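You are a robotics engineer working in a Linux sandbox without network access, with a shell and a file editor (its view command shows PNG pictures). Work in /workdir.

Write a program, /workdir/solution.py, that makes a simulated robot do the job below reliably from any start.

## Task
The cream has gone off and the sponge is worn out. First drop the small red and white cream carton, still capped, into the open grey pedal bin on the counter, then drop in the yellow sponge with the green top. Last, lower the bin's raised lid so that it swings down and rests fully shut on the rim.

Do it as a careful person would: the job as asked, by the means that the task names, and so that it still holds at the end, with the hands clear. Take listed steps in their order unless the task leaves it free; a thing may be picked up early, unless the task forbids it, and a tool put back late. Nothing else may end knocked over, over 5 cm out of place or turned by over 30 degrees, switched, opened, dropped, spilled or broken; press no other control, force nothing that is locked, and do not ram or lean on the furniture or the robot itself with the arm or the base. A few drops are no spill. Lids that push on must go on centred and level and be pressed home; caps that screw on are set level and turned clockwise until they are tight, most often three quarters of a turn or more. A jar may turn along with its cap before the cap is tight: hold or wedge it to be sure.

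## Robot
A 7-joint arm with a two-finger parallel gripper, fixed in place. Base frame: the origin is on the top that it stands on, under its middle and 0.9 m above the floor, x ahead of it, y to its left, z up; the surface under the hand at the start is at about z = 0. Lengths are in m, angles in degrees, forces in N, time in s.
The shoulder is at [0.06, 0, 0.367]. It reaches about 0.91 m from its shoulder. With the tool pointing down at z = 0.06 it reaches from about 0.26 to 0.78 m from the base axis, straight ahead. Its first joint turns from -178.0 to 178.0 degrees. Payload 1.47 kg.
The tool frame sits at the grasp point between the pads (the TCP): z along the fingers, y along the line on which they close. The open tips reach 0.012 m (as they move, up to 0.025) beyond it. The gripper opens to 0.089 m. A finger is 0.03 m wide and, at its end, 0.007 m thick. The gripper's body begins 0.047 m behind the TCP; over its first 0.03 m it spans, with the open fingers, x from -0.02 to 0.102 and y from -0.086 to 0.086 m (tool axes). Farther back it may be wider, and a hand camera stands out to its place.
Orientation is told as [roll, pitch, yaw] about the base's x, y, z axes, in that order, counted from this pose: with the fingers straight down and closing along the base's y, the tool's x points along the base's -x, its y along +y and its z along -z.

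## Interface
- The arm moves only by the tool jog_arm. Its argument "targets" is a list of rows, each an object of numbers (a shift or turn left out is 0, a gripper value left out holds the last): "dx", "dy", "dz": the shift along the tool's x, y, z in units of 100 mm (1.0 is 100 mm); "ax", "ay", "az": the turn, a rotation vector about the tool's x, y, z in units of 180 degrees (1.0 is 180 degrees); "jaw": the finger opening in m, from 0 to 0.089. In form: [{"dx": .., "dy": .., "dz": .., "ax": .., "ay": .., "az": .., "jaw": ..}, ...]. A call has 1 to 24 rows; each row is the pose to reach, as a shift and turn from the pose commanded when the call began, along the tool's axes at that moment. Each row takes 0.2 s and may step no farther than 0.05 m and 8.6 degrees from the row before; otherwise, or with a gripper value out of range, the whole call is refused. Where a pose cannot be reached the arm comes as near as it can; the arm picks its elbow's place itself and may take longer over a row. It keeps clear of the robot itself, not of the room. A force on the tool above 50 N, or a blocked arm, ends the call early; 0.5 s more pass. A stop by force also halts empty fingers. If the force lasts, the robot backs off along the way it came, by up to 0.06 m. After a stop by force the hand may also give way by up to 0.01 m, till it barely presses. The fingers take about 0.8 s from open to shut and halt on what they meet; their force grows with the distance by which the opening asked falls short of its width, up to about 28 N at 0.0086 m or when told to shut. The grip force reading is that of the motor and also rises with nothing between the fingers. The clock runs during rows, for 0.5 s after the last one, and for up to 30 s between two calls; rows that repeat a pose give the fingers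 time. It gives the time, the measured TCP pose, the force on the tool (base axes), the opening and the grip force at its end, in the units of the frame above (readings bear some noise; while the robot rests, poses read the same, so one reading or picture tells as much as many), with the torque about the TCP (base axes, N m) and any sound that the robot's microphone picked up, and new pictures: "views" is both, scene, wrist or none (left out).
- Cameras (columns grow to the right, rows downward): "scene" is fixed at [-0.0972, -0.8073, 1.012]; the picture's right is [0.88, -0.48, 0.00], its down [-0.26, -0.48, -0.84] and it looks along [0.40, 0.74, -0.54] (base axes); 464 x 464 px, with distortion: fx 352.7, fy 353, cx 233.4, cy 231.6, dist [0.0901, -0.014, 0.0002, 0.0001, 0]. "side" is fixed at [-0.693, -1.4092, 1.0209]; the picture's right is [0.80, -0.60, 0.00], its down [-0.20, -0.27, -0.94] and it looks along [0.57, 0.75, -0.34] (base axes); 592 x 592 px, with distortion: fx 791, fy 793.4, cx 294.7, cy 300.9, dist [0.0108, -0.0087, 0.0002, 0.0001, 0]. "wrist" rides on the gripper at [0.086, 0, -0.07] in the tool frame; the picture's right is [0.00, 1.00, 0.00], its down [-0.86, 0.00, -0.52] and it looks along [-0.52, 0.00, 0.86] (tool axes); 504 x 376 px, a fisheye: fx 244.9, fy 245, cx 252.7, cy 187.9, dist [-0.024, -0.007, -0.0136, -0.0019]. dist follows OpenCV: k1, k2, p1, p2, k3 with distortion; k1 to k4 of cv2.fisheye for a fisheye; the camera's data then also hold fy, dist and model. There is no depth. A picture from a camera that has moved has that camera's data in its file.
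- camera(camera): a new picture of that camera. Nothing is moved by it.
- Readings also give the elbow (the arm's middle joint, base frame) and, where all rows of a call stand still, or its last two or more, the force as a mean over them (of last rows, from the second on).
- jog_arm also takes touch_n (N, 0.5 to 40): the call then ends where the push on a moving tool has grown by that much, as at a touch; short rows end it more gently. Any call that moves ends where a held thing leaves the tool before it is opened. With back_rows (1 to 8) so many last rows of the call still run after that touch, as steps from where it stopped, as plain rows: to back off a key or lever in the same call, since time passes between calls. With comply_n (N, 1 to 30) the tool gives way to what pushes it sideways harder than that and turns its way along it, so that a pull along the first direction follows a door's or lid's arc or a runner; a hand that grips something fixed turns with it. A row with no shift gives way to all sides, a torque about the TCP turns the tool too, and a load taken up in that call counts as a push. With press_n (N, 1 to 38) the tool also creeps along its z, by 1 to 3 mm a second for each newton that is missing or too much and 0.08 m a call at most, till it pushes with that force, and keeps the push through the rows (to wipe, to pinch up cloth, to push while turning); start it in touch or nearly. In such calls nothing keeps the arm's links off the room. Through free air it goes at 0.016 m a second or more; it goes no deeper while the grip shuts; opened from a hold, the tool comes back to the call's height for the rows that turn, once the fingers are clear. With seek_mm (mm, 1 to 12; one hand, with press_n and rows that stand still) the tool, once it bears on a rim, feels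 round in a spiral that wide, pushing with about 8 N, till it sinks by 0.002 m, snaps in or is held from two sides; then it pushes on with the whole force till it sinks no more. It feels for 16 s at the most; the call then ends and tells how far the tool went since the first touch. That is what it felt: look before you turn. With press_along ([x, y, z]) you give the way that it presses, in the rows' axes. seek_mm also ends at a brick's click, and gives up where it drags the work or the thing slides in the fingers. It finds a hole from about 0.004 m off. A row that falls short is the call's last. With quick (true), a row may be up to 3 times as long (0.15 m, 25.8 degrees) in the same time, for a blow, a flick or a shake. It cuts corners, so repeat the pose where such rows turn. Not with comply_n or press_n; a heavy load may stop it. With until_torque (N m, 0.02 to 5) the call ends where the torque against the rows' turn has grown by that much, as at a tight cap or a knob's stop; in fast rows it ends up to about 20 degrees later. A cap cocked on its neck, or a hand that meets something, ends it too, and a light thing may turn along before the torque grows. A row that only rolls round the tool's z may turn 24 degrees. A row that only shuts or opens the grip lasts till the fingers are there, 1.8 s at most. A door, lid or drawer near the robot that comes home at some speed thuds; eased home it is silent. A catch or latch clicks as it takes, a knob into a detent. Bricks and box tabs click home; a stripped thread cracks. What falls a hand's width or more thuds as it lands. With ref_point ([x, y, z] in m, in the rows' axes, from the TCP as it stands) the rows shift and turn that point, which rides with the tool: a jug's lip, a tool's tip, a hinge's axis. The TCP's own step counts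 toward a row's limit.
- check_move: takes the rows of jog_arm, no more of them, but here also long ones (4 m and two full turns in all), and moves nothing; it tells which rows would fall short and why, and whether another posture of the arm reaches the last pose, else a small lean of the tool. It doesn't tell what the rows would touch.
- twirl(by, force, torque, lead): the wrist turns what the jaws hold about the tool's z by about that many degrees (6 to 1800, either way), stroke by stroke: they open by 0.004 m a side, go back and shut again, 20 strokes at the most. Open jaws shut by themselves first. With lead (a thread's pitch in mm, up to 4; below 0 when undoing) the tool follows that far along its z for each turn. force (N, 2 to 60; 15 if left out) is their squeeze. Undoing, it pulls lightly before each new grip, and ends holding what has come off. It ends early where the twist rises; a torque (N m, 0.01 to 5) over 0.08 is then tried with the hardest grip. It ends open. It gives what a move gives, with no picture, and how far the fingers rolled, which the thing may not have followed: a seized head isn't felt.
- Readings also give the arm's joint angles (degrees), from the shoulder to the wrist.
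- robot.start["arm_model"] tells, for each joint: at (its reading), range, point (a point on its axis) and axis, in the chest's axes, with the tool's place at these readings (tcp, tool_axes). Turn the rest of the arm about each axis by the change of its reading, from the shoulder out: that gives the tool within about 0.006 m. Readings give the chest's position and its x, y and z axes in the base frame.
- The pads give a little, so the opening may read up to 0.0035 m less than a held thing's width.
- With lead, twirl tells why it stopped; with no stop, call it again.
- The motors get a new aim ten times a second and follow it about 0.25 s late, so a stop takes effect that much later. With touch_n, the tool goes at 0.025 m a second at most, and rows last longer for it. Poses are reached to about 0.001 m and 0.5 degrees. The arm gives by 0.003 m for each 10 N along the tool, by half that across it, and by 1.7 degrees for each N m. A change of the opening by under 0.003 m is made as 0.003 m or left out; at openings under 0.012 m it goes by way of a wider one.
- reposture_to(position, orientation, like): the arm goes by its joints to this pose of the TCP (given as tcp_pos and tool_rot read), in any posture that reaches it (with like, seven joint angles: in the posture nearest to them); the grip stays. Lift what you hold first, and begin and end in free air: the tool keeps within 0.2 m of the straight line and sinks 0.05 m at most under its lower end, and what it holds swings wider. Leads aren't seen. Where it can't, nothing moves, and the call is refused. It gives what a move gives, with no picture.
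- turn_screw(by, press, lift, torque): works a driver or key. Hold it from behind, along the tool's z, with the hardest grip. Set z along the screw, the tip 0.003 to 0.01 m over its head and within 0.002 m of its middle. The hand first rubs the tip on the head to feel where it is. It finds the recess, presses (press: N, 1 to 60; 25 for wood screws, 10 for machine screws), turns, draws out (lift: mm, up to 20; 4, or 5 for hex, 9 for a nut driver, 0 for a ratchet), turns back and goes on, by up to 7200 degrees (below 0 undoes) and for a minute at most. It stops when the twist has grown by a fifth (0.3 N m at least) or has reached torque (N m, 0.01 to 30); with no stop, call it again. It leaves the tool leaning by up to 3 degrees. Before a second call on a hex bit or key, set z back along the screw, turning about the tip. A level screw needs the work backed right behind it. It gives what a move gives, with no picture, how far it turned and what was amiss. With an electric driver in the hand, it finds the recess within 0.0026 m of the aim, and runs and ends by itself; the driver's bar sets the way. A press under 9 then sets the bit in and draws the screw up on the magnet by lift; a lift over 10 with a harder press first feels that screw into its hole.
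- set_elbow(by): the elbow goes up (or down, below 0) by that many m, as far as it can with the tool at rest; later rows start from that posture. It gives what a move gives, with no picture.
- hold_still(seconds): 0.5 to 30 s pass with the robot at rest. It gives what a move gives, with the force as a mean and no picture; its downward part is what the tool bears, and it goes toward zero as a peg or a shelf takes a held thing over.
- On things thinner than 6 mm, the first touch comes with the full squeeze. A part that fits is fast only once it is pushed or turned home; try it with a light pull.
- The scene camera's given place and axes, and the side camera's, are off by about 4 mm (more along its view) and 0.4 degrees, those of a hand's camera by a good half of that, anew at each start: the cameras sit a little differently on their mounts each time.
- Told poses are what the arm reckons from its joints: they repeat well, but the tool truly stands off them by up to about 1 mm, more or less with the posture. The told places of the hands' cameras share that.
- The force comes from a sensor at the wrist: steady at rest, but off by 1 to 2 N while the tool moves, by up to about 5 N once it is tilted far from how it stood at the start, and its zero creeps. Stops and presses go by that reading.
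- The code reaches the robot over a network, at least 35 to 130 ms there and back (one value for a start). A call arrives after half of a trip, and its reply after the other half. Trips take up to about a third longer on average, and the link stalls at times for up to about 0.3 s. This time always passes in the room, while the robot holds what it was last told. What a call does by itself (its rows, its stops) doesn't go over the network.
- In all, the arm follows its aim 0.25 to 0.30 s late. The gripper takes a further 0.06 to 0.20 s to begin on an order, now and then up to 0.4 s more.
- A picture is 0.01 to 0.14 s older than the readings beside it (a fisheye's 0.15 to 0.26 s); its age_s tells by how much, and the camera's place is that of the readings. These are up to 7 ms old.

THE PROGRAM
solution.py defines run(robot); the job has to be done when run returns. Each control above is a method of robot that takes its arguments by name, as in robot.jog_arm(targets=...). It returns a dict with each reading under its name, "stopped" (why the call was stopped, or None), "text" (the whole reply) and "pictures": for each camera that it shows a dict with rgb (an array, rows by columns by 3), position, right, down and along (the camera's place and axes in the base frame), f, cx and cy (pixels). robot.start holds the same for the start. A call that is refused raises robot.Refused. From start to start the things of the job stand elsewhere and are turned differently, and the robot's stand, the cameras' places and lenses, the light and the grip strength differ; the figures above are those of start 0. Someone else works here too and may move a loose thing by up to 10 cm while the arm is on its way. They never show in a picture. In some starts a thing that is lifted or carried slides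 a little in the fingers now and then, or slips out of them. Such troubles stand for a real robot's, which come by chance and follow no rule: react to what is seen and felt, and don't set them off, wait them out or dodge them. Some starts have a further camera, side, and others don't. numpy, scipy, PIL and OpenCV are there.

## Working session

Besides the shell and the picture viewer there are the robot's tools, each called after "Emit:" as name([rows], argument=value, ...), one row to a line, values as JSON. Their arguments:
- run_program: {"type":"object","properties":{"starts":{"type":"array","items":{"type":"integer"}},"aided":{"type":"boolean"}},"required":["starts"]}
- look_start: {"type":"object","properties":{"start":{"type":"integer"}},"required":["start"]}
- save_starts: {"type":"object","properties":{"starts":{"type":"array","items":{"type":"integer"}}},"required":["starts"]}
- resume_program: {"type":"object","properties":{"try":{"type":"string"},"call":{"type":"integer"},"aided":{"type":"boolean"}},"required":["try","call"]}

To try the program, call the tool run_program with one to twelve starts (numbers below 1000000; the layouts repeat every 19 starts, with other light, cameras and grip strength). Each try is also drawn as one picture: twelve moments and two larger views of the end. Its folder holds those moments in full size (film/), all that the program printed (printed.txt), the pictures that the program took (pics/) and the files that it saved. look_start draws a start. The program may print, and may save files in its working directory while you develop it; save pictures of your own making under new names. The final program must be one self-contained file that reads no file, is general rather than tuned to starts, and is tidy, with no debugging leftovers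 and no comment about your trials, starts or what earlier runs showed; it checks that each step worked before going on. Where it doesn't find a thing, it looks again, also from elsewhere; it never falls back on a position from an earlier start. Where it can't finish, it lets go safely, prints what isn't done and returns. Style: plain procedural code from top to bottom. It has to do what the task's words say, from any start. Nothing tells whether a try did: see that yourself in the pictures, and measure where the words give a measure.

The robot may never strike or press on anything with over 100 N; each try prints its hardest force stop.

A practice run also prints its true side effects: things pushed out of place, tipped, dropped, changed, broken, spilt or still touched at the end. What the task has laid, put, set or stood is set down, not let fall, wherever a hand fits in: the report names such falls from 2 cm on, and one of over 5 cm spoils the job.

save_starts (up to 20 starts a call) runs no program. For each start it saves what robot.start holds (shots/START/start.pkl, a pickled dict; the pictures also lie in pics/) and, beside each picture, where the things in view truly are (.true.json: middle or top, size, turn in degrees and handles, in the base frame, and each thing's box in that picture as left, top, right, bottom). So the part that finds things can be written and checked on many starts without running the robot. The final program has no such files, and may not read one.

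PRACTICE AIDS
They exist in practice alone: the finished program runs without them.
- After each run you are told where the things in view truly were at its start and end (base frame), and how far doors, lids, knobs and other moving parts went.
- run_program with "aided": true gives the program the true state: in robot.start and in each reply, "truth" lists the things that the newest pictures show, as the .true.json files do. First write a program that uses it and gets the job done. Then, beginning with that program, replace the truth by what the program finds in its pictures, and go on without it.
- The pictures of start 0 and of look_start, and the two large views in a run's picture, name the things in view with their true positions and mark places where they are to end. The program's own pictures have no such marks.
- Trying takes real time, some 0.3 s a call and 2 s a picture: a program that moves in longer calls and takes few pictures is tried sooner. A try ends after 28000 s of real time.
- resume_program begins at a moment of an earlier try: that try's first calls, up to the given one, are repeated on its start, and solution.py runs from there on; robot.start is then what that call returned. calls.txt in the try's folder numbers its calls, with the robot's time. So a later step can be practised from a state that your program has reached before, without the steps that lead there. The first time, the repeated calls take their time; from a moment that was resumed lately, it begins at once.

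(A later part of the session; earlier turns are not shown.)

```bash
cd /workdir && cat src/f_move.py src/g_job.py src/z_debug.py
```

```text
# ---------------------------------------------------------------- moving and looking

def note(reply):
    """Keep the readings of a reply."""
    rot = Rotation.from_euler("xyz", reply["tool_rot"], degrees=True).as_matrix() @ TOOL_DOWN
    NOW.update(q=np.radians(reply["joint angles"]), pos=np.array(reply["tcp_pos"]), rot=rot, gap=reply["finger_gap"],
               grip=reply["gripper_force"], stopped=reply["stopped"])
    return reply


def look(robot, *cameras):
    return [make_view(robot.camera(camera=name)["pictures"][name], NOW["q"], NOW["gap"], NOW["load"]) for name in cameras]


def glide(robot, poses, jaw=None, step=0.02, **options):
    """Take the tool along straight lines through the poses; False if it was stopped on the way."""
    points, (last_pos, last_rot) = [], (NOW["pos"], NOW["rot"])
    for pos, rot in poses:
        twist = Rotation.from_matrix(rot @ last_rot.T).as_rotvec()
        rows = int(max(np.linalg.norm(pos - last_pos) / step, np.linalg.norm(twist) / (5 * step))) + 1
        points += [(last_pos + k / rows * (pos - last_pos), turn(k / rows * twist) @ last_rot) for k in range(1, rows + 1)]
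        last_pos, last_rot = pos, rot
    for first in range(0, len(points), 24):
        targets = []
        for pos, rot in points[first:first + 24]:
            row = np.r_[10 * (pos - NOW["pos"]) @ NOW["rot"], Rotation.from_matrix(NOW["rot"].T @ rot).as_rotvec() / np.pi]
            targets.append(dict(zip(("dx", "dy", "dz", "ax", "ay", "az"), row.tolist())))
            if jaw is not None:
                targets[-1]["jaw"] = jaw
        if note(robot.jog_arm(targets=targets, **options))["stopped"]:
            return False
    return np.linalg.norm(NOW["pos"] - last_pos) < 0.012


def set_jaw(robot, jaw):
    note(robot.jog_arm(targets=[{"jaw": float(jaw)}] * 3))


def let_go(robot):
    set_jaw(robot, OPEN)
    NOW["load"] = None


def slipped():
    return NOW["load"] is not None and NOW["gap"] < EMPTY


def joint_move(robot, q):
    """Go straight by the joints to a posture, in parts that keep the tool near straight lines."""
    start = NOW["q"]
    for parts in range(1, 9):
        fine = start + np.linspace(0, 1, 2 * parts + 1)[:, None] * (q - start)
        path = link_frames(fine)[1][:, 7]
        ends = np.stack([path[:-1:2], path[2::2]])
        if (np.abs(q - start)[:6].max() / parts < 1.3 and np.linalg.norm(path[1::2] - ends.mean(0), axis=1).max() < 0.09
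                and (ends[..., 2].min(0) - path[1::2, 2]).max() < 0.02):
            break
    for posture in fine[2::2]:
        pos, rot = tool_pose(posture)
        try:
            note(robot.reposture_to(position=pos.tolist(), like=np.degrees(posture).tolist(),
                                    orientation=Rotation.from_matrix(rot @ TOOL_DOWN).as_euler("xyz", degrees=True).tolist()))
        except robot.Refused:
            return False
        if NOW["stopped"] or effort(NOW["q"], posture) > 0.2 or slipped():
            return False
    return True


def travel(robot, goals, costs, params):
    """Go by a safe way to one of the goals and give its parameters, or None."""
    for _ in range(4 if len(goals) else 0):
        way, index = find_way(goals, costs, NOW["gap"], NOW["load"])
        if way is None:
            break
        if all(joint_move(robot, q) for q in way[1:]):
            return params[index][None]
        if NOW["stopped"] or slipped():
            break
        costs = costs + (np.arange(len(goals)) == index)
    return None
# ---------------------------------------------------------------- finding things

def look_from(robot, target, distances, heights, dislike):
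    travel(robot, *view_goals(np.array(target), distances, heights, dislike))
    return look(robot, "wrist")


def look_at_bin(robot, others=()):
    """Fit the bin and its lid anew from close by, trying other sides if need be; False if it doesn't show."""
    pose, tried = WORLD["bin"], []
    middle = np.array([*pose[:2], 0.37])

    def dislike(eye):
        way = unit(eye - middle)
        again = sum(np.maximum(0.25 - np.linalg.norm(eye - place, axis=1), 0) for place in tried)
        return (1.5 * np.maximum(way @ level(pose[2]), 0) + 3 * np.maximum(way[:, 2] - 0.8, 0) + 10 * again
                + 4 * np.abs(np.linalg.norm(eye - middle, axis=1) - 0.42))

    for attempt in range(4):
        views = look_from(robot, middle, (0.33, 0.6), (30, 75), dislike)
        tried.append(views[0]["position"])
        views += look(robot, *NOW["fixed cameras"]) if attempt else others
        near = None if attempt else pose if "bin views" in WORLD and pose[3] > 0 else pose[:2]
        found, share = fit_bin(views, near)
        debug("bin", found, [share, bin_share(views[:1], found)])
        if share > BIN_SEEN:
            WORLD.update({"bin": found, "lid": "seen", "bin views": views})
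            return True
    return False


def bin_has_moved(robot):
    """Whether new pictures show the bin or its lid elsewhere than they were last seen."""
    views, before = look(robot, "wrist", "scene"), WORLD["bin"]
    found, share = fit_bin(views, before)
    debug("bin", found, [share, bin_share(views, before)])
    tabs = [hinge + TAB_END * axes[:, 0] for hinge, axes in (lid_frame(before), lid_frame(found))]
    apart = np.linalg.norm(found[:2] - before[:2]) > 0.018 or np.linalg.norm(tabs[1] - tabs[0]) > 0.05
    if apart and share > max(BIN_SEEN, bin_share(views, before) + 0.15):
        WORLD["bin"] = found
        return True
    return False


def locate(views, name, least, near=None, lies=None):
    """Note where the thing is if the pictures show it; its axes are kept as like the former ones as its shape allows."""
    results = fit_thing(views, name, near, lies or LIES[name])
    debug(name, results[:2], least)
    if not results or results[0][0] < 0.15 or results[0][1] < least:
        return False
    middle, axes = results[0][2:]
    if name in WORLD:
        step = np.pi / 2 if name == "carton" and abs(axes[2, 2]) > 0.5 else np.pi
        options = yawed(np.arange(0, 6, step)) @ axes
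        axes = options[(options * WORLD[name][1]).sum((1, 2)).argmax()]
    WORLD[name] = (middle, axes)
    return True


def survey(robot):
    """Find the bin and the counter's corner, and the two things as far as they are in view."""
    views = [make_view(picture, NOW["q"], NOW["gap"]) for picture in robot.start["pictures"].values()]
    pose, share = fit_bin(views)
    for bearing in np.radians([0, -50, 50, -100, 100]):
        debug("bin", pose, share)
        if share > BIN_SEEN:
            break
        perch = 0.25 * level(bearing) + 0.8 * UP
        views = look(robot, *NOW["fixed cameras"]) + look_from(
            robot, 0.55 * level(bearing) + 0.25 * UP, (0.55, 0.7), (50, 75), lambda eye: 10 * np.linalg.norm(eye - perch, axis=1))
        pose, share = fit_bin(views)
    if share <= BIN_SEEN:
        return False
    WORLD.update({"bin": pose, "lid": "seen" if pose[3] > 0 else "unsure"})
    note_counter(views)
    if not look_at_bin(robot, views):
        return False
    note_counter(WORLD["bin views"])
    return True


def note_counter(views):
    WORLD["room"] = fit_room(views, WORLD["bin"])[0]
    debug("room", WORLD["room"])
    for name in SIZE:
        locate(views, name, 0.2, lies=[0])


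def find(robot, name, last):
    """Look for the thing, from here and then from over the counter, beginning where it was last."""
    if locate(look(robot, "wrist", *NOW["fixed cameras"]), name, 0.55):
        return True
    x, y, bearing = WORLD["room"]
    spots = np.array([[inward, along, 0] for inward in (0.15, 0.5) for along in (0.12, 0.45, 0.8)]) @ yawed(bearing).T + [x, y, 0]
    spots = spots[np.linalg.norm(spots, axis=1) > 0.2]
    spots = spots[np.linalg.norm(spots - last * [1, 1, 0], axis=1).argsort()]
    for spot in [last * [1, 1, 0], *spots]:
        def dislike(eye):
            hidden = behind_body(spot + 0.02 * UP, eye, WORLD["bin"]) | behind_lid(spot, eye, WORLD["bin"])
            return 2.0 * hidden + 3 * np.linalg.norm((eye - spot)[:, :2], axis=1)

        if locate(look_from(robot, spot, (0.42, 0.75), (45, 88), dislike), name, 0.55):
            return True
    return False


# ---------------------------------------------------------------- the job

def pick(robot, name):
    """One try at taking the thing up; True if it is lifted. A thing that isn't where it was is forgotten."""
    params = travel(robot, *grasp_goals(name))
    if params is None:
        return False
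    if not locate(look(robot, "wrist"), name, 0.5, WORLD[name][0]):
        WORLD["last"] = WORLD.pop(name)[0]
        return False
    pos, rot = (part[0] for part in grasp_pose(name, params))
    above, close = pos - hover(name) * rot[:, 2], pos - 0.07 * rot[:, 2]
    spare = along_line(NOW["q"], [(place, rot) for place in (close, pos, pos + LIFT * UP)], OPEN, None, [name, "counter"])[0]
    shift, twist = np.linalg.norm(above - NOW["pos"]), Rotation.from_matrix(rot @ NOW["rot"].T).magnitude()
    if shift > 0.04 or twist > 0.4 or (spare[0] < 0 and (shift > 0.006 or twist > 0.1)):
        return False
    if glide(robot, [(close, rot)]) and glide(robot, [(pos, rot)], touch_n=8):
        set_jaw(robot, 0)
        if NOW["gap"] > EMPTY:
            middle, axes = WORLD.pop(name)
            NOW["load"] = load_balls(name, (middle - pos) @ rot, rot.T @ axes)
            glide(robot, [(pos + LIFT * UP, rot)], step=0.015)
            WORLD["taken from"] = NOW["q"], pos[2]
            return True
        let_go(robot)
    glide(robot, [(above, rot)])
    return False


def drop(robot):
    """Carry the load into the bin's mouth and let it fall; True once the fingers have come back empty."""
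    for _ in range(4):
        if slipped() or WORLD["bin"][3] == 0:
            break
        params = travel(robot, *drop_goals(NOW["load"], NOW["gap"]))
        if slipped() or bin_has_moved(robot) or params is None:
            continue
        pos, rot = NOW["pos"], NOW["rot"]
        if glide(robot, [(pos - params[0, 5] * UP, rot)], touch_n=10) or slipped():
            set_jaw(robot, OPEN)
            glide(robot, [(pos, rot)], step=0.03)
            debug_look(robot)
            set_jaw(robot, 0)
            if slipped():
                NOW["load"] = None
                return True
        glide(robot, [(pos, rot)])
    return False


def set_down(robot):
    """Put the load back where it was taken from, or on what lies below if there is no way back."""
    posture, height = WORLD["taken from"]
    travel(robot, posture[None], np.zeros(1), np.zeros(1))
    pos, rot = NOW["pos"], NOW["rot"]
    if not slipped():
        glide(robot, [(pos * [1, 1, 0] + height * UP, rot)], touch_n=5)
    let_go(robot)
    glide(robot, [(NOW["pos"] - 0.06 * rot[:, 2], rot)])


def throw_away(robot, name):
    """Get the thing into the bin, taking it up again whenever it has been moved or has slipped."""
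    fell_in = False
    for _ in range(12):
        if WORLD["bin"][3] == 0:
            swing_lid(robot, LID_OPEN - 0.02, tab_goals(np.linspace(0, LID_OPEN, 6)))
            look_at_bin(robot)
            continue
        if name not in WORLD and not find(robot, name, WORLD.get("last", np.array([*WORLD["bin"][:2], 0]))):
            return fell_in
        if NOW["gap"] < OPEN - 0.005:
            set_jaw(robot, OPEN)
        if not pick(robot, name):
            continue
        if drop(robot):
            return True
        if slipped():
            fell_in = np.linalg.norm(NOW["pos"][:2] - WORLD["bin"][:2]) < 0.2 and NOW["pos"][2] > BIN_HEIGHT
            let_go(robot)
        else:
            set_down(robot)
        WORLD["last"] = NOW["pos"]
    return False


def swing_lid(robot, end, goals):
    """One try at taking the lid by its tab and leading it to that angle."""
    set_jaw(robot, OPEN)
    params = travel(robot, *goals)
    if params is None:
        return
    views = look(robot, "wrist")
    pose = climb(lambda p: bin_match(views + WORLD["bin views"], p, 1.5)[0], WORLD["bin"], [.006, .006, .04, 0])[0]
    pose = climb(lambda p: bin_match(views, p, 1.5, 40)[0] - ((p - pose)[:, :2] ** 2).sum(1) / 0.01 ** 2, pose, [.003, .003, 0, 0])[0]
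    debug("bin", pose, bin_share(views, pose))
    if bin_share(views, pose) < 0.25:
        return
    WORLD["bin"] = pose
    poses = [(pos[0], rot[0]) for pos, rot in tab_poses(params, np.linspace(pose[3], end, 13))]
    pos, rot = poses[0]
    if np.linalg.norm(pos - 0.06 * rot[:, 2] - NOW["pos"]) > 0.025:
        return
    if glide(robot, [(pos - 0.04 * rot[:, 2], rot)]) and glide(robot, poses[:1], touch_n=3):
        debug_look(robot)
        set_jaw(robot, 0.05)
        if NOW["gap"] > 0.064 and not glide(robot, poses[1:], step=0.012) and NOW["gap"] < 0.064 and end > pose[3]:
            # The tab has slid out of the pinch and lies on the fingers, which can still lift it.
            reached = np.argmin([np.linalg.norm(place - NOW["pos"]) for place, _ in poses[:-1]])
            glide(robot, poses[reached + 1:], touch_n=6)
        debug_look(robot)
        set_jaw(robot, OPEN)
    glide(robot, [(NOW["pos"] - 0.06 * NOW["rot"][:, 2], NOW["rot"])])
    WORLD.update({"bin": np.array([*pose[:3], end]), "lid": "swung", "lid touched": True})


def push_lid(robot, goals):
    """One try at swinging the lid past its balance with the fingertips; the hand then goes back the way it came."""
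    set_jaw(robot, 0)
    params = travel(robot, *goals)
    if bin_has_moved(robot) or params is None:
        return
    start = NOW["pos"], NOW["rot"]
    poses = [(pos[0], rot[0]) for pos, rot in push_poses(params, np.radians(np.arange(0, 43, 7)))]
    if glide(robot, poses[:1], touch_n=3) and glide(robot, poses[1:], step=0.01):
        glide(robot, poses[::-2], step=0.03)
    glide(robot, [start], step=0.03)
    WORLD.update({"lid": "swung", "lid touched": True})


def shut_lid(robot):
    """Nudge the lid over, or lead it down by its tab where there is no room behind it, till it is seen to be shut."""
    handicap = 1.0
    for attempt in range(6):
        seen = look_at_bin(robot, look(robot, "scene"))
        if seen and WORLD["bin"][3] == 0:
            return True
        if seen and attempt < 5:
            pushes, pinches = push_goals(), tab_goals(np.linspace(WORLD["bin"][3], 0, 6))
            debug("costs", [pushes[1].min(initial=99), pinches[1].min(initial=99)])
            if pushes[1].min(initial=99) < pinches[1].min(initial=99) + handicap:
                push_lid(robot, pushes)
                handicap -= 2
            else:
                swing_lid(robot, 0.05, pinches)
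                handicap += 2
    return False


def run(robot):
    load_arm(robot.start)
    note(robot.start)
    WORLD.clear()
    NOW.update({"load": None, "fixed cameras": [camera for camera in robot.start["pictures"] if camera != "wrist"]})
    ARM["eye"] = (np.array(robot.start["pictures"]["wrist"]["position"]) - NOW["pos"]) @ NOW["rot"]
    left = ["drop the carton into the bin", "drop the sponge into the bin", "shut the lid"]
    if survey(robot) and throw_away(robot, "carton"):
        left.pop(0)
        if throw_away(robot, "sponge"):
            left.pop(0)
            if shut_lid(robot):
                left.pop(0)
    print("Not done: " + ", ".join(left) if left else "The carton and the sponge are in the bin and its lid is shut.")


# ---- debug harness (development builds only)
import os, pickle, signal, sys, threading, time, traceback
np.set_printoptions(precision=3, suppress=True, linewidth=200)
_LOG = None
_print = print
def print(*a, **k):
    global _LOG
    if _LOG is None: _LOG = open('log.txt', 'w')
    _print(*a, file=_LOG, flush=True)
    if a and str(a[0])[:4] in ('Not ', 'The '): _print(*a)
_T = {}; _VIEWS = []; _t0 = time.time()
def _wrap(a): return (a + np.pi) % (2 * np.pi) - np.pi
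def debug(what, value=None, extra=None):
    o = ''
    if what == 'bin' and 'pedal bin' in _T:
        b = _T['pedal bin']; o = 'err %s %.1f' % (((value[:2] - b['centre'][:2]) * 1000).round(), np.degrees(_wrap(value[2] - np.radians(b['yaw'] + 90))))
    if what in SIZE:
        t = _T.get({'carton': 'heavy cream carton'}.get(what, what))
        if value and t: o = 'err %s' % ((value[0][2] - t['centre']) * 1000).round()
        if value and t: o += ' yaw %s' % t.get('yaw', '')
        value = ['%.2f %.2f %s yaw %.0f up %s' % (r[0], r[1], r[2], np.degrees(np.arctan2(r[3][1, 0], r[3][0, 0])), r[3][2].round()) for r in value]
    print('   #', what, value, '' if extra is None else np.round(extra, 2), o, flush=True)
def debug_look(robot): look(robot, 'wrist')
_make_view = make_view
def make_view(picture, q, jaw, load=None):
    _VIEWS.append((picture, q, jaw, load, dict(_T), dict(WORLD)))
    return _make_view(picture, q, jaw, load)
class _Logged:
    def __init__(s, r): s.r = r; s.start = r.start; s.Refused = r.Refused; s.n = 0
    def __getattr__(s, name):
        def call(**k):
            s.n += 1
            if time.time() - _t0 > 1400: raise KeyboardInterrupt
            pred = None
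            try: r = getattr(s.r, name)(**k)
            except s.r.Refused as e:
                print(s.n, name, 'REFUSED', e, np.round(k.get('like', 0)), flush=True); raise
            for t in r.get('truth') or []:
                if isinstance(t, dict): _T[t['name']] = t
            if 'joint angles' in r:
                q = np.radians(r['joint angles']); ex = ''
                if name == 'reposture_to': 
                    sh = 1000 * np.linalg.norm(np.subtract(*robot_balls(np.radians([k['like'], r['joint angles']]), OPEN)[0]), axis=1).max()
                    ex = 'dev %.0f' % sh + (' SWIVEL %s -> %s' % (np.round(k['like']), np.round(r['joint angles'])) if sh > 25 else '')
                if name == 'jog_arm':
                    p, R = tool_pose(q); ex = 'rows %d drift %.0f' % (len(k['targets']), 1000 * np.linalg.norm(np.subtract(*robot_balls(np.array([solve(p, R, NOW['q'])[0][0], q]), OPEN)[0]), axis=1).max())
                    if int(ex.split()[-1]) > 25: ex += ' DRIFT %s -> %s' % (np.degrees(NOW['q']).round(), np.round(r['joint angles']))
                snd = [l for l in r['text'].split('\n') if 'joints allow' not in l and l.split(':')[0] not in ('time_s','tcp_pos','tool_rot','ft_force','wrist_torque','finger_gap','gripper_force','joint angles','elbow','chest position','chest axes') and 'joints allow' not in l and 'mean' not in l and 'truth' not in l]
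                print(s.n, name[:3], 't%.0f/%.0f' % (r['time_s'], time.time() - _t0), np.round(r['tcp_pos'], 3), 'F', np.round(r['ft_force']).astype(int), 'gap %.4f/%.0f' % (r['finger_gap'], r['gripper_force']), ex,
                      'cl %.3f' % clearance(q, r['finger_gap'], None, [*SIZE, 'counter'])[0], (r['stopped'] or '')[:70], *[x[:70] for x in snd if x != r['stopped'] and 'allow' not in x], flush=True)
            elif name == 'camera': print(s.n, 'cam', k['camera'], 'pic', len(_VIEWS), _T.get('pedal bin lid', {}).get('now', ''), flush=True)
            return r
        return call
_run = run
def run(robot):
    timer = threading.Timer(1500, lambda: os._exit(3)); timer.daemon = True; timer.start()
    for t in robot.start.get('truth') or []:
        if isinstance(t, dict): _T[t['name']] = t
    try: _run(_Logged(robot))
    except BaseException: traceback.print_exc(file=sys.stdout)
    pickle.dump((robot.start.get('arm_model'), _VIEWS), open('views.pkl', 'wb'))
    timer.cancel()
```

```bash
cd /workdir && cat src/c_see.py src/d_things.py
```

```text
# ---------------------------------------------------------------- pictures

def project(view, points):
    """Pixel places of the points, and which of them lie in the picture."""
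    local = (points - view["position"]).astype(np.float32) @ view["axes"]
    x, y, z = local[..., 0], local[..., 1], local[..., 2]
    k = view["dist"]
    if view["fisheye"]:
        radius = np.hypot(x, y) + 1e-9
        angle = np.arctan2(radius, z)
        inside, a2 = angle < 1.04, angle * angle
        scale = angle * (1 + a2 * (k[0] + a2 * (k[1] + a2 * (k[2] + a2 * k[3])))) / radius
    else:
        depth = np.maximum(z, 1e-3)
        r2 = np.minimum((x * x + y * y) / (depth * depth), 3.0)
        inside, scale = r2 < 3.0, (1 + r2 * (k[0] + r2 * (k[1] + r2 * k[4]))) / depth
    u, v = view["f"] * x * scale + view["cx"], view["fy"] * y * scale + view["cy"]
    rows, columns = view["rgb"].shape[:2]
    return np.stack([u, v], -1), inside & (u > 2) & (v > 2) & (u < columns - 3) & (v < rows - 3)


def pixel_rays(view, pixels):
    matrix = np.array([[view["f"], 0, view["cx"]], [0, view["fy"], view["cy"]], [0, 0, 1.0]])
    undistort = cv2.fisheye.undistortPoints if view["fisheye"] else cv2.undistortPoints
    flat = undistort(np.array(pixels, float).reshape(-1, 1, 2), matrix, np.array(view["dist"])).reshape(-1, 2)
    return unit(np.c_[flat, np.ones(len(flat))]) @ view["axes"].T


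def sample(image, pixels, how=cv2.INTER_LINEAR):
    flat = pixels.reshape(-1, 2).astype(np.float32)
    padded = np.vstack([flat, np.zeros((-len(flat) % 1024, 2), np.float32)]).reshape(-1, 1024, 2)
    values = cv2.remap(image, padded, None, how, borderMode=cv2.BORDER_REPLICATE)
    return values.reshape(-1, *image.shape[2:])[:len(flat)].reshape(pixels.shape[:-1] + image.shape[2:])


def make_view(picture, q, jaw, load=None):
    """A picture with its camera's data, and for each pixel how far off the robot itself blocks the sight."""
    view = {key: float(picture[key]) for key in ("f", "cx", "cy")}
    view.update(rgb=np.asarray(picture["rgb"])[..., :3], position=np.array(picture["position"], float),
                fy=float(picture.get("fy", picture["f"])), fisheye=picture.get("model") == "fisheye",
                dist=[float(k) for k in picture.get("dist", [0] * 5)], edges={},
                axes=np.array([picture["right"], picture["down"], picture["along"]], np.float32).T)
    rows, columns = view["rgb"].shape[:2]
    rays = pixel_rays(view, np.mgrid[1.5:columns:4, 1.5:rows:4].T)
    middles, radii, _ = robot_balls(q, jaw, load)
    posts = [[x, y, z, r] for x, y, r, top in ((.06, 0, .052, .37), (-.106, .17, .032, .86))
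             for z in np.arange(0.12, top, 0.035)] + [[-.06, .17, .84, .06]]
    balls = np.vstack([np.c_[middles[0], radii], posts])
    offset = balls[:, :3] - view["position"]
    distance = np.linalg.norm(offset, axis=1)
    along = rays @ offset.T
    hit = (along > 0) & (distance ** 2 - along ** 2 < (balls[:, 3] + 0.002) ** 2) & (distance > balls[:, 3] + 0.015)
    blocked = np.where(hit, along, 9.0).min(1)
    for box in np.array(STAND_BOXES[:2]):
        ends = [(box[:3] + side * box[3:] - view["position"]) / (rays + 1e-9) for side in (-1, 1)]
        enter, leave = np.minimum(*ends).max(1), np.maximum(*ends).min(1)
        blocked = np.where((0 < enter) & (enter < leave), np.minimum(blocked, enter), blocked)
    blocked = blocked.reshape(len(np.arange(1.5, rows, 4)), -1).astype(np.float32)
    view["blocked"] = cv2.resize(blocked, (columns, rows), interpolation=cv2.INTER_NEAREST)
    view["log"] = np.log(cv2.GaussianBlur(view["rgb"].astype(np.float32), (0, 0), 0.7) + 10)
    view["dim"] = np.log(0.28 * np.percentile(view["rgb"][..., 1], 85) + 10)
    view["weight"] = 3 if np.linalg.norm(view["position"] - tool_pose(q)[0]) < 0.15 else 1
    return view


def in_sight(view, points):
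    """Pixel places of the points, and which of them are in the picture and not behind the robot."""
    pixels, inside = project(view, points)
    offset = points - view["position"]
    free = sample(view["blocked"], pixels, cv2.INTER_NEAREST) ** 2 > np.einsum("...i,...i", offset, offset)
    return pixels, inside & free


def behind_lid(eye, points, bin_pose):
    hinge, axes = lid_frame(bin_pose)
    start = np.einsum("...i,...ij->...j", eye - hinge, axes)[..., None, :]
    end = (points - hinge[..., None, :]) @ axes
    share = start[..., 2] / (start[..., 2] - end[..., 2] + 1e-9)
    crossing = start + share[..., None] * (end - start)
    return (share > 0) & (share < 0.99) & (np.hypot(crossing[..., 0] - BIN_RADIUS, crossing[..., 1]) < BIN_RADIUS)


def behind_body(eye, points, middle):
    """Which points the bin's body hides from the eye."""
    start, way = eye[:2] - np.asarray(middle)[..., None, :2], points - eye
    a = way[..., 0] ** 2 + way[..., 1] ** 2 + 1e-9
    b = (start * way[..., :2]).sum(-1) / a
    square = b * b - ((start * start).sum(-1) - (BIN_RADIUS - 0.004) ** 2) / a
    enter, leave = -b - np.sqrt(np.abs(square)), np.minimum(-b + np.sqrt(np.abs(square)), 1)
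    return (square > 0) & (enter < 1) & (leave > 0) & (eye[2] + leave * way[..., 2] < BIN_HEIGHT - 0.01)


def edge_field(view, blur):
    """For each pixel the way its edge runs (as a doubled angle), scaled to about 1 at any clear edge."""
    if blur not in view["edges"]:
        dx, dy = (cv2.Sobel(view["log"], cv2.CV_32F, *order) / 8 for order in ((1, 0), (0, 1)))
        xx, yy, xy = (dx * dx).mean(2), (dy * dy).mean(2), (dx * dy).mean(2)
        power = cv2.GaussianBlur(xx + yy, (0, 0), 1.5)
        floor = 3 * np.median(power[view["rgb"].max(2) > 8]) + 0.015 ** 2
        field = np.dstack([xx - yy, 2 * xy]) / (0.3 * (xx + yy) + 0.7 * power + floor)[..., None]
        view["edges"][blur] = cv2.GaussianBlur(field, (0, 0), blur) * np.float32(np.hypot(1, blur / 1.5))
    return view["edges"][blur]


def edge_match(view, points, tangents, shown, blur):
    """How well the picture's edges run along the outline at each point (0 where unseen), and which are seen."""
    pixels, seen = in_sight(view, points)
    way = project(view, points + 0.004 * tangents)[0] - pixels
    dx, dy = way[..., 0], way[..., 1]
    field = sample(edge_field(view, blur), pixels)
    agreement = (field[..., 0] * (dy * dy - dx * dx) - 2 * field[..., 1] * dx * dy) / (dx * dx + dy * dy + 1e-6)
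    strength = np.hypot(field[..., 0], field[..., 1])
    seen &= shown
    return np.where(seen, np.clip(3 * agreement - 2 * strength, -0.15, 1.3), 0), seen


def body_outline(eye, poses, count):
    """Points and tangents on the rim, the foot and the two flanks of a bin at each pose."""
    middle = np.c_[poses[:, :2], np.zeros(len(poses))][:, None]
    toward = eye - middle
    facing = np.arctan2(toward[..., 1], toward[..., 0])
    spread = np.arccos(np.minimum(LID_RADIUS / np.hypot(toward[..., 0], toward[..., 1]), 1))
    round_about = facing + np.linspace(-np.pi, np.pi, 2 * count, endpoint=False)
    front = facing + spread * np.linspace(-1, 1, count // 2)
    flanks = facing + spread * np.repeat([-1, 1], count // 2)
    flank_heights = np.tile(np.linspace(0.04, 0.31, count // 2), 2)
    angles = np.hstack([round_about, front, front, flanks])
    heights = np.r_[np.full(2 * count, RIM_HEIGHT), np.repeat([BAND_HEIGHT, FOOT_HEIGHT], count // 2), flank_heights]
    points = middle + BODY_RADIUS * level(angles) + heights[:, None] * UP
    tangents = level(angles + np.pi / 2)
    tangents[:, 3 * count:] = UP
    return points, tangents, (np.arange(4 * count) < 2 * count) | (spread > 0.35)


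def lid_outline(poses, count):
    """Points and tangents round the lid and along its tab."""
    angles = np.linspace(-3.05, 3.05, 2 * count)
    sides = [(side, back) for side in (-1, 1) for back in np.linspace(0.006, 0.019, count // 4)]
    local = np.vstack([[BIN_RADIUS, 0, 0.002] + LID_RADIUS * level(angles),
                       [[TAB_END, y, 0.002] for y in np.linspace(-0.025, 0.025, count // 2)],
                       [[TAB_END - back, side * (0.034 + 0.16 * back), 0.002] for side, back in sides]])
    ways = np.vstack([level(angles + np.pi / 2), np.tile([0, 1, 0], (count // 2, 1)),
                      [[-1, 0.16 * side, 0] for side, _ in sides]])
    hinge, axes = lid_frame(poses)
    return hinge[:, None] + local @ axes.transpose(0, 2, 1), ways @ axes.transpose(0, 2, 1)


def bin_match(views, poses, blur, count=24, with_lid=True):
    """How well bins at these poses (x, y, hinge's bearing, lid's angle) fit the pictures, and how much is seen."""
    total, amount = np.zeros(len(poses)), np.zeros(len(poses))
    for view in views:
        eye = view["position"]
        points, tangents, shown = body_outline(eye, poses, count)
        outlines = [(points, tangents, shown)]
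        if with_lid:
            lid_points, lid_tangents = lid_outline(poses, count)
            covered = np.where(poses[:, 3:] > 0, behind_lid(eye, points, poses), np.arange(4 * count) < 2 * count)
            outlines = [(points, tangents, shown & ~covered),
                        (lid_points, lid_tangents, ~behind_body(eye, lid_points, poses))]
        for outline in outlines:
            match, seen = edge_match(view, *outline, blur)
            total += view["weight"] * (match.sum(1) - 0.15 * seen.sum(1)) / count
            amount += view["weight"] * seen.sum(1) / count
    return total, amount


def bin_score(views, poses, blur, count=24):
    """The fit of the outline and of the bin's top, which is dark where it is open and light where the lid is seen."""
    score = bin_match(views, poses, blur, count)[0]
    points = np.c_[poses[:, :2], np.full(len(poses), BIN_HEIGHT)][:, None] + 0.06 * level(np.arange(8) * np.pi / 4)
    for view in views:
        pixels, seen = in_sight(view, points)
        tone = np.clip((sample(view["log"], pixels)[..., 1] - view["dim"]) / 0.4, -1, 1)
        lid = (poses[:, 3:] == 0) | behind_lid(view["position"], points, poses)
        if view["position"][2] > BIN_HEIGHT + 0.08:
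            score += 0.5 * view["weight"] * (np.where(lid, tone, -tone) * seen).mean(1)
    return score


def climb(score, best, spread, rounds=6, count=150):
    """Improve a guess by trying random neighbours in a shrinking range."""
    best, spread = np.array(best, float), np.array(spread, float)
    for _ in range(rounds):
        trials = np.vstack([best, best + spread * RANDOM.normal(size=(count, len(best)))])
        scores = score(trials)
        best, top = trials[scores.argmax()], scores.max()
        spread = spread * 0.6
    return best, top


def peaks(places, scores, apart, count):
    """The best few places that lie apart from each other."""
    found, scores = [], scores.copy()
    for _ in range(count):
        found.append(places[scores.argmax()])
        scores[np.linalg.norm(places[:, :2] - found[-1][:2], axis=1) < apart] = -np.inf
    return found


def bin_share(views, pose):
    """The share of the bin's outline at this pose that the pictures bear out."""
    score, amount = bin_match(views, pose[None], 0.8, 40)
    return score[0] / max(amount[0], 3.0) + 0.15


def fit_bin(views, near=None):
    """The bin's pose and its share; near is a place, or a whole pose, from which it hasn't gone far."""
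    angles = LID_ANGLES if "lid touched" in WORLD else LID_ANGLES[:2]
    if near is None:
        grid = np.mgrid[-0.5:0.95:0.012, -0.95:0.95:0.012].reshape(2, -1).T
        grid = grid[np.abs(np.hypot(*grid.T) - 0.6) < 0.35]
    else:
        grid = np.mgrid[-0.12:0.121:0.006, -0.12:0.121:0.006].reshape(2, -1).T + near[:2]
    scores = np.concatenate([bin_match(views, part, 2.5, 12, False)[0] for part in np.array_split(grid, 8)])
    bearings = np.radians(np.arange(0, 360, 3)) if np.size(near) < 3 else near[2] + np.radians(np.arange(-36, 37, 3))
    lids = np.vstack([np.c_[bearings, np.full(len(bearings), angle)] for angle in angles])
    results = []
    for place in peaks(grid, scores, 0.05, 4 if near is None else 2):
        place, _ = climb(lambda p: bin_match(views, p, 1.5, 16, False)[0], place, [.008, .008], 3, 40)
        poses = np.c_[np.tile(place, (len(lids), 1)), lids]
        scores = bin_score(views, poses, 2.5, 16)
        for part in np.split(np.arange(len(lids)), len(angles)):
            start = poses[part[scores[part].argmax()]]
            results.append(climb(lambda p: bin_score(views, p, 1.5), start, [.005, .005, .05, 0], 4, 60))
    pose = max(results, key=lambda result: result[1])[0]
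    pose = climb(lambda p: bin_match(views, p, 0.8, 40)[0], pose, [.003, .003, .02, 0], 5, 80)[0]
    return pose, bin_share(views, pose)


def fit_room(views, bin_pose):
    """The counter's front corner at the side wall (x, y, bearing inward): past both edges it gets lighter."""
    cell, reach = 0.005, 1.4
    grid = np.mgrid[-reach:reach:cell, -reach:reach:cell].T.astype(np.float32)
    points = np.dstack([grid, np.zeros(grid.shape[:2], np.float32)])
    field = np.zeros(grid.shape, np.float32)
    for view in views:
        pixels, seen = in_sight(view, points)
        seen &= ~behind_body(view["position"], points, bin_pose) & ~behind_lid(view["position"], points, bin_pose)
        seen &= (np.abs(grid - [0, 0.04]) > [0.17, 0.2]).any(2)
        light = cv2.GaussianBlur(sample(view["log"][..., 1].copy(), pixels), (0, 0), 1.2)
        slope = np.dstack([cv2.Sobel(light, cv2.CV_32F, *order) / 8 for order in ((1, 0), (0, 1))])
        slope /= np.sqrt((slope ** 2).sum(2, keepdims=True) + 0.12 ** 2)
        field += slope * cv2.erode(seen.astype(np.uint8), np.ones((7, 7)))[..., None]

    def score(rooms):
        inward, along = level(rooms[:, 2:])[..., :2], level(rooms[:, 2:] + np.pi / 2)[..., :2]
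        total = 0
        for way, out, length in ((inward, -along, 0.8), (along, -inward, 0.7)):
            line = rooms[:, None, :2] + way * np.linspace(0.02, length, 30)[:, None]
            total = total + length * (sample(field, (line + reach) / cell) * out).sum(2).mean(1)
        return total

    bearing, wall, front = np.mgrid[0:2 * np.pi:np.radians(2), 0.115:0.42:0.012, 0.05:0.35:0.012].reshape(3, -1)
    inward, along = level(bearing)[:, :2], level(bearing + np.pi / 2)[:, :2]
    rooms = np.c_[(along @ bin_pose[:2] - wall)[:, None] * along - front[:, None] * inward, bearing]
    rooms = rooms[(inward @ bin_pose[:2] + front > 0.1) & (wall - along @ bin_pose[:2] > 0.25)]
    scores = np.concatenate([score(part) for part in np.array_split(rooms, 8)])
    return climb(score, rooms[scores.argmax()], [.008, .008, .015], 5)


# ---------------------------------------------------------------- the carton and the sponge

def colour_maps(view):
    """For each pixel, from -1 to 1, how well it suits each kind of face (see face_points)."""
    if "colours" not in view:
        rgb = cv2.GaussianBlur(view["rgb"].astype(np.float32), (0, 0), 0.6)
        r, g, b = np.moveaxis(rgb, 2, 0)
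        spots = np.c_[np.mgrid[0.04:0.6:0.02, 0.04:0.7:0.02].reshape(2, -1).T, np.zeros(28 * 33)]
        spots = spots @ yawed(WORLD["room"][2]).T + [*WORLD["room"][:2], 0]
        pixels, seen = in_sight(view, spots)
        seen &= ~behind_body(view["position"], spots, WORLD["bin"])
        wood = np.percentile(sample(rgb, pixels[seen]), 60, axis=0) if seen.sum() > 20 else np.percentile(rgb, 35, (0, 1))
        red = np.clip(np.log((r + 12) / (np.maximum(g, b) + 12) / 1.95) / 0.2, -1, 1)
        pink = np.log((r + 6) / (g + 6)) - np.maximum(np.log((g + 6) / (b + 6)), 0)
        pink -= max(np.log((wood[0] + 6) * (wood[2] + 6) / (wood[1] + 6) ** 2), 0.1)
        pink = np.minimum((pink - 0.13) / 0.08, np.log((r + 6) / (wood[0] + 6) / 1.45) / 0.2)
        red = np.maximum(red, np.clip(pink, -1, 1))
        green = np.clip((np.log((g + 8) / (np.maximum(r, b) + 8)) - 0.03) / 0.12, -1, 1)
        light = np.clip(np.log((g + 6) / (wood[1] + 6) / 1.9) / 0.25, -1, 1)
        pale = np.log((g + 6) / (r + 6) * (wood[0] + 6) / (wood[1] + 6) / 1.15) / 0.15
        white = np.clip(pale, -1, np.clip((g - 150) / 40, 0.2, 1))
        yellow = np.minimum(np.clip(np.log((np.minimum(r, g) + 10) / (b + 10) / 1.45) / 0.15, -1, 1),
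                            np.clip(np.log((g + 10) / (r + 10) / 0.68) / 0.08, -1, 1))
        yellow = np.minimum(yellow, np.clip(light + 0.8, -1, 1))
        cap = np.maximum(yellow, np.clip((g - 225) / 15, -1, 1))
        view["colours"] = np.dstack([np.maximum(red, np.minimum(cap, 0)), cap, np.maximum.reduce([red, light, white]),
                                     green, np.maximum(yellow, green), yellow])
    return view["colours"]


def face_points(name, count):
    """Points over a thing's faces: places, normals, weights and the kind of face.

    Kinds: 0 red, 1 the cap, 2 printed card, 3 green, 4 yellow or green, 5 yellow.
    """
    size, rows = SIZE[name], []
    steps = (np.mgrid[:count, :count].reshape(2, -1).T + 0.5) / count - 0.5
    for axis in range(3):
        for side in (-1, 1):
            places = np.insert(steps, axis, side / 2, axis=1) * size
            weights = np.full(len(steps), size.prod() / size[axis] / len(steps))
            kinds = np.full(len(steps), 2 if name == "carton" else 5 if (axis, side) == (2, -1) else 4)
            if (axis, side) == (2, 1):
                weights *= 2
                kinds[:] = 3 if name == "sponge" else np.where(np.hypot(*places[:, :2].T) < 0.02, 2, 0)
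            rows.append(np.c_[places, np.tile(side * np.eye(3)[axis], (len(steps), 1)), weights, kinds])
    if name == "carton":
        rows.append([[x, y, size[2] / 2 + 0.015, 0, 0, 1, 4e-4, 1] for x in (-.005, .005) for y in (-.005, .005)])
    rows = np.vstack(rows)
    return rows[:, :3], rows[:, 3:6], rows[:, 6], rows[:, 7].astype(int)


def resting(name, places, lie):
    """Middles and axes of the thing at these places (x, y, turn), tipped over its x axis by lie quarter turns."""
    tipped = turn([lie * np.pi / 2, 0, 0])
    height = np.abs(tipped[2]) @ SIZE[name] / 2 + (0.016 if (name, lie) == ("carton", 2) else 0)
    return np.c_[places[:, :2], np.full(len(places), height)], yawed(places[:, 2]) @ tipped


def thing_match(views, name, places, lie, count=5):
    """How well the thing's colours fit the pictures at these places, and how much of it is seen."""
    local, normals, weights, kinds = face_points(name, count)
    middles, axes = resting(name, places, lie)
    points = middles[:, None] + local @ axes.transpose(0, 2, 1)
    total, amount = np.zeros(len(places)), np.zeros(len(places))
    for view in views:
        eye = view["position"]
        sight = np.einsum("ni,nij->nj", eye - middles, axes)[:, None] - local
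        pixels, seen = in_sight(view, points)
        seen &= ~behind_body(eye, points, WORLD["bin"]) & ~behind_lid(eye, points, WORLD["bin"])
        area = np.maximum((sight * normals).sum(2), 0) * weights * seen * view["f"] ** 2 / (sight ** 2).sum(2) ** 1.5
        share = area / np.sqrt(area.sum(1, keepdims=True) + 20) / 25
        maps = colour_maps(view)
        for kind in np.unique(kinds):
            part = kinds == kind
            total += (share[:, part] * sample(maps[..., kind].copy(), pixels[:, part])).sum(1)
        amount += share.sum(1)
    return total, amount


def fit_thing(views, name, near, lies):
    """Places where the thing may be, best first: (score, share of the seen part that fits, middle, axes)."""
    grid = np.mgrid[0.0:0.86:0.01, 0.02:1.1:0.01].reshape(2, -1).T
    grid = np.c_[grid, np.full(len(grid), 0.02)] @ yawed(WORLD["room"][2]).T + [*WORLD["room"][:2], 0]
    grid = grid[(room_distance(grid, SIZE) > 0.012) & (np.hypot(*(grid[:, :2] - WORLD["bin"][:2]).T) > 0.14)]
    if near is not None:
        grid = grid[np.hypot(*(grid[:, :2] - near[:2]).T) < 0.16]
    results = []
    for lie in lies:
        middles, _ = resting(name, grid, lie)
        key = 0 if name == "carton" else 5 if lie == 2 else 3
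        hint = np.zeros(len(grid))
        for view in views:
            middle = grid.mean(0) if near is None else near
            width = view["f"] * (0.03 if lie == 0 else 0.07) / np.linalg.norm(view["position"] - middle)
            nearby = cv2.blur((colour_maps(view)[..., key] > 0.2).astype(np.float32), (int(width) + 1,) * 2)
            pixels, seen = in_sight(view, middles * [1, 1, 2 if lie == 0 else 1])
            hint += np.sqrt(np.maximum(sample(nearby, pixels), 0)) * seen
        turns = np.arange(0, np.pi * (2 if lie == 1 else 0.5 if name == "carton" else 1), np.pi / 8)
        offsets = np.mgrid[-2:3, -2:3].reshape(2, -1).T * (0.008 if lie == 0 else 0.018)
        for place in peaks(np.c_[grid[:, :2], hint], hint, 0.07, 4 if near is None else 2):
            if place[2] > 0.15:
                trials = np.array([[*(place[:2] + offset), angle] for offset in offsets for angle in turns])
                best = trials[thing_match(views, name, trials, lie, 4)[0].argmax()]
                best, _ = climb(lambda p: thing_match(views, name, p, lie, 6)[0], best, [.008, .008, .2], 4, 50)
                best, _ = climb(lambda p: thing_match(views, name, p, lie, 14)[0], best, [.002, .002, .06], 3, 30)
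                score, amount = (value[0] for value in thing_match(views, name, best[None], lie, 14))
                middle, axes = resting(name, best[None], lie)
                results.append((score * (0.8 if lie else 1), score / max(amount, 0.3), middle[0], axes[0]))
    return sorted(results, key=lambda result: -result[0])
```

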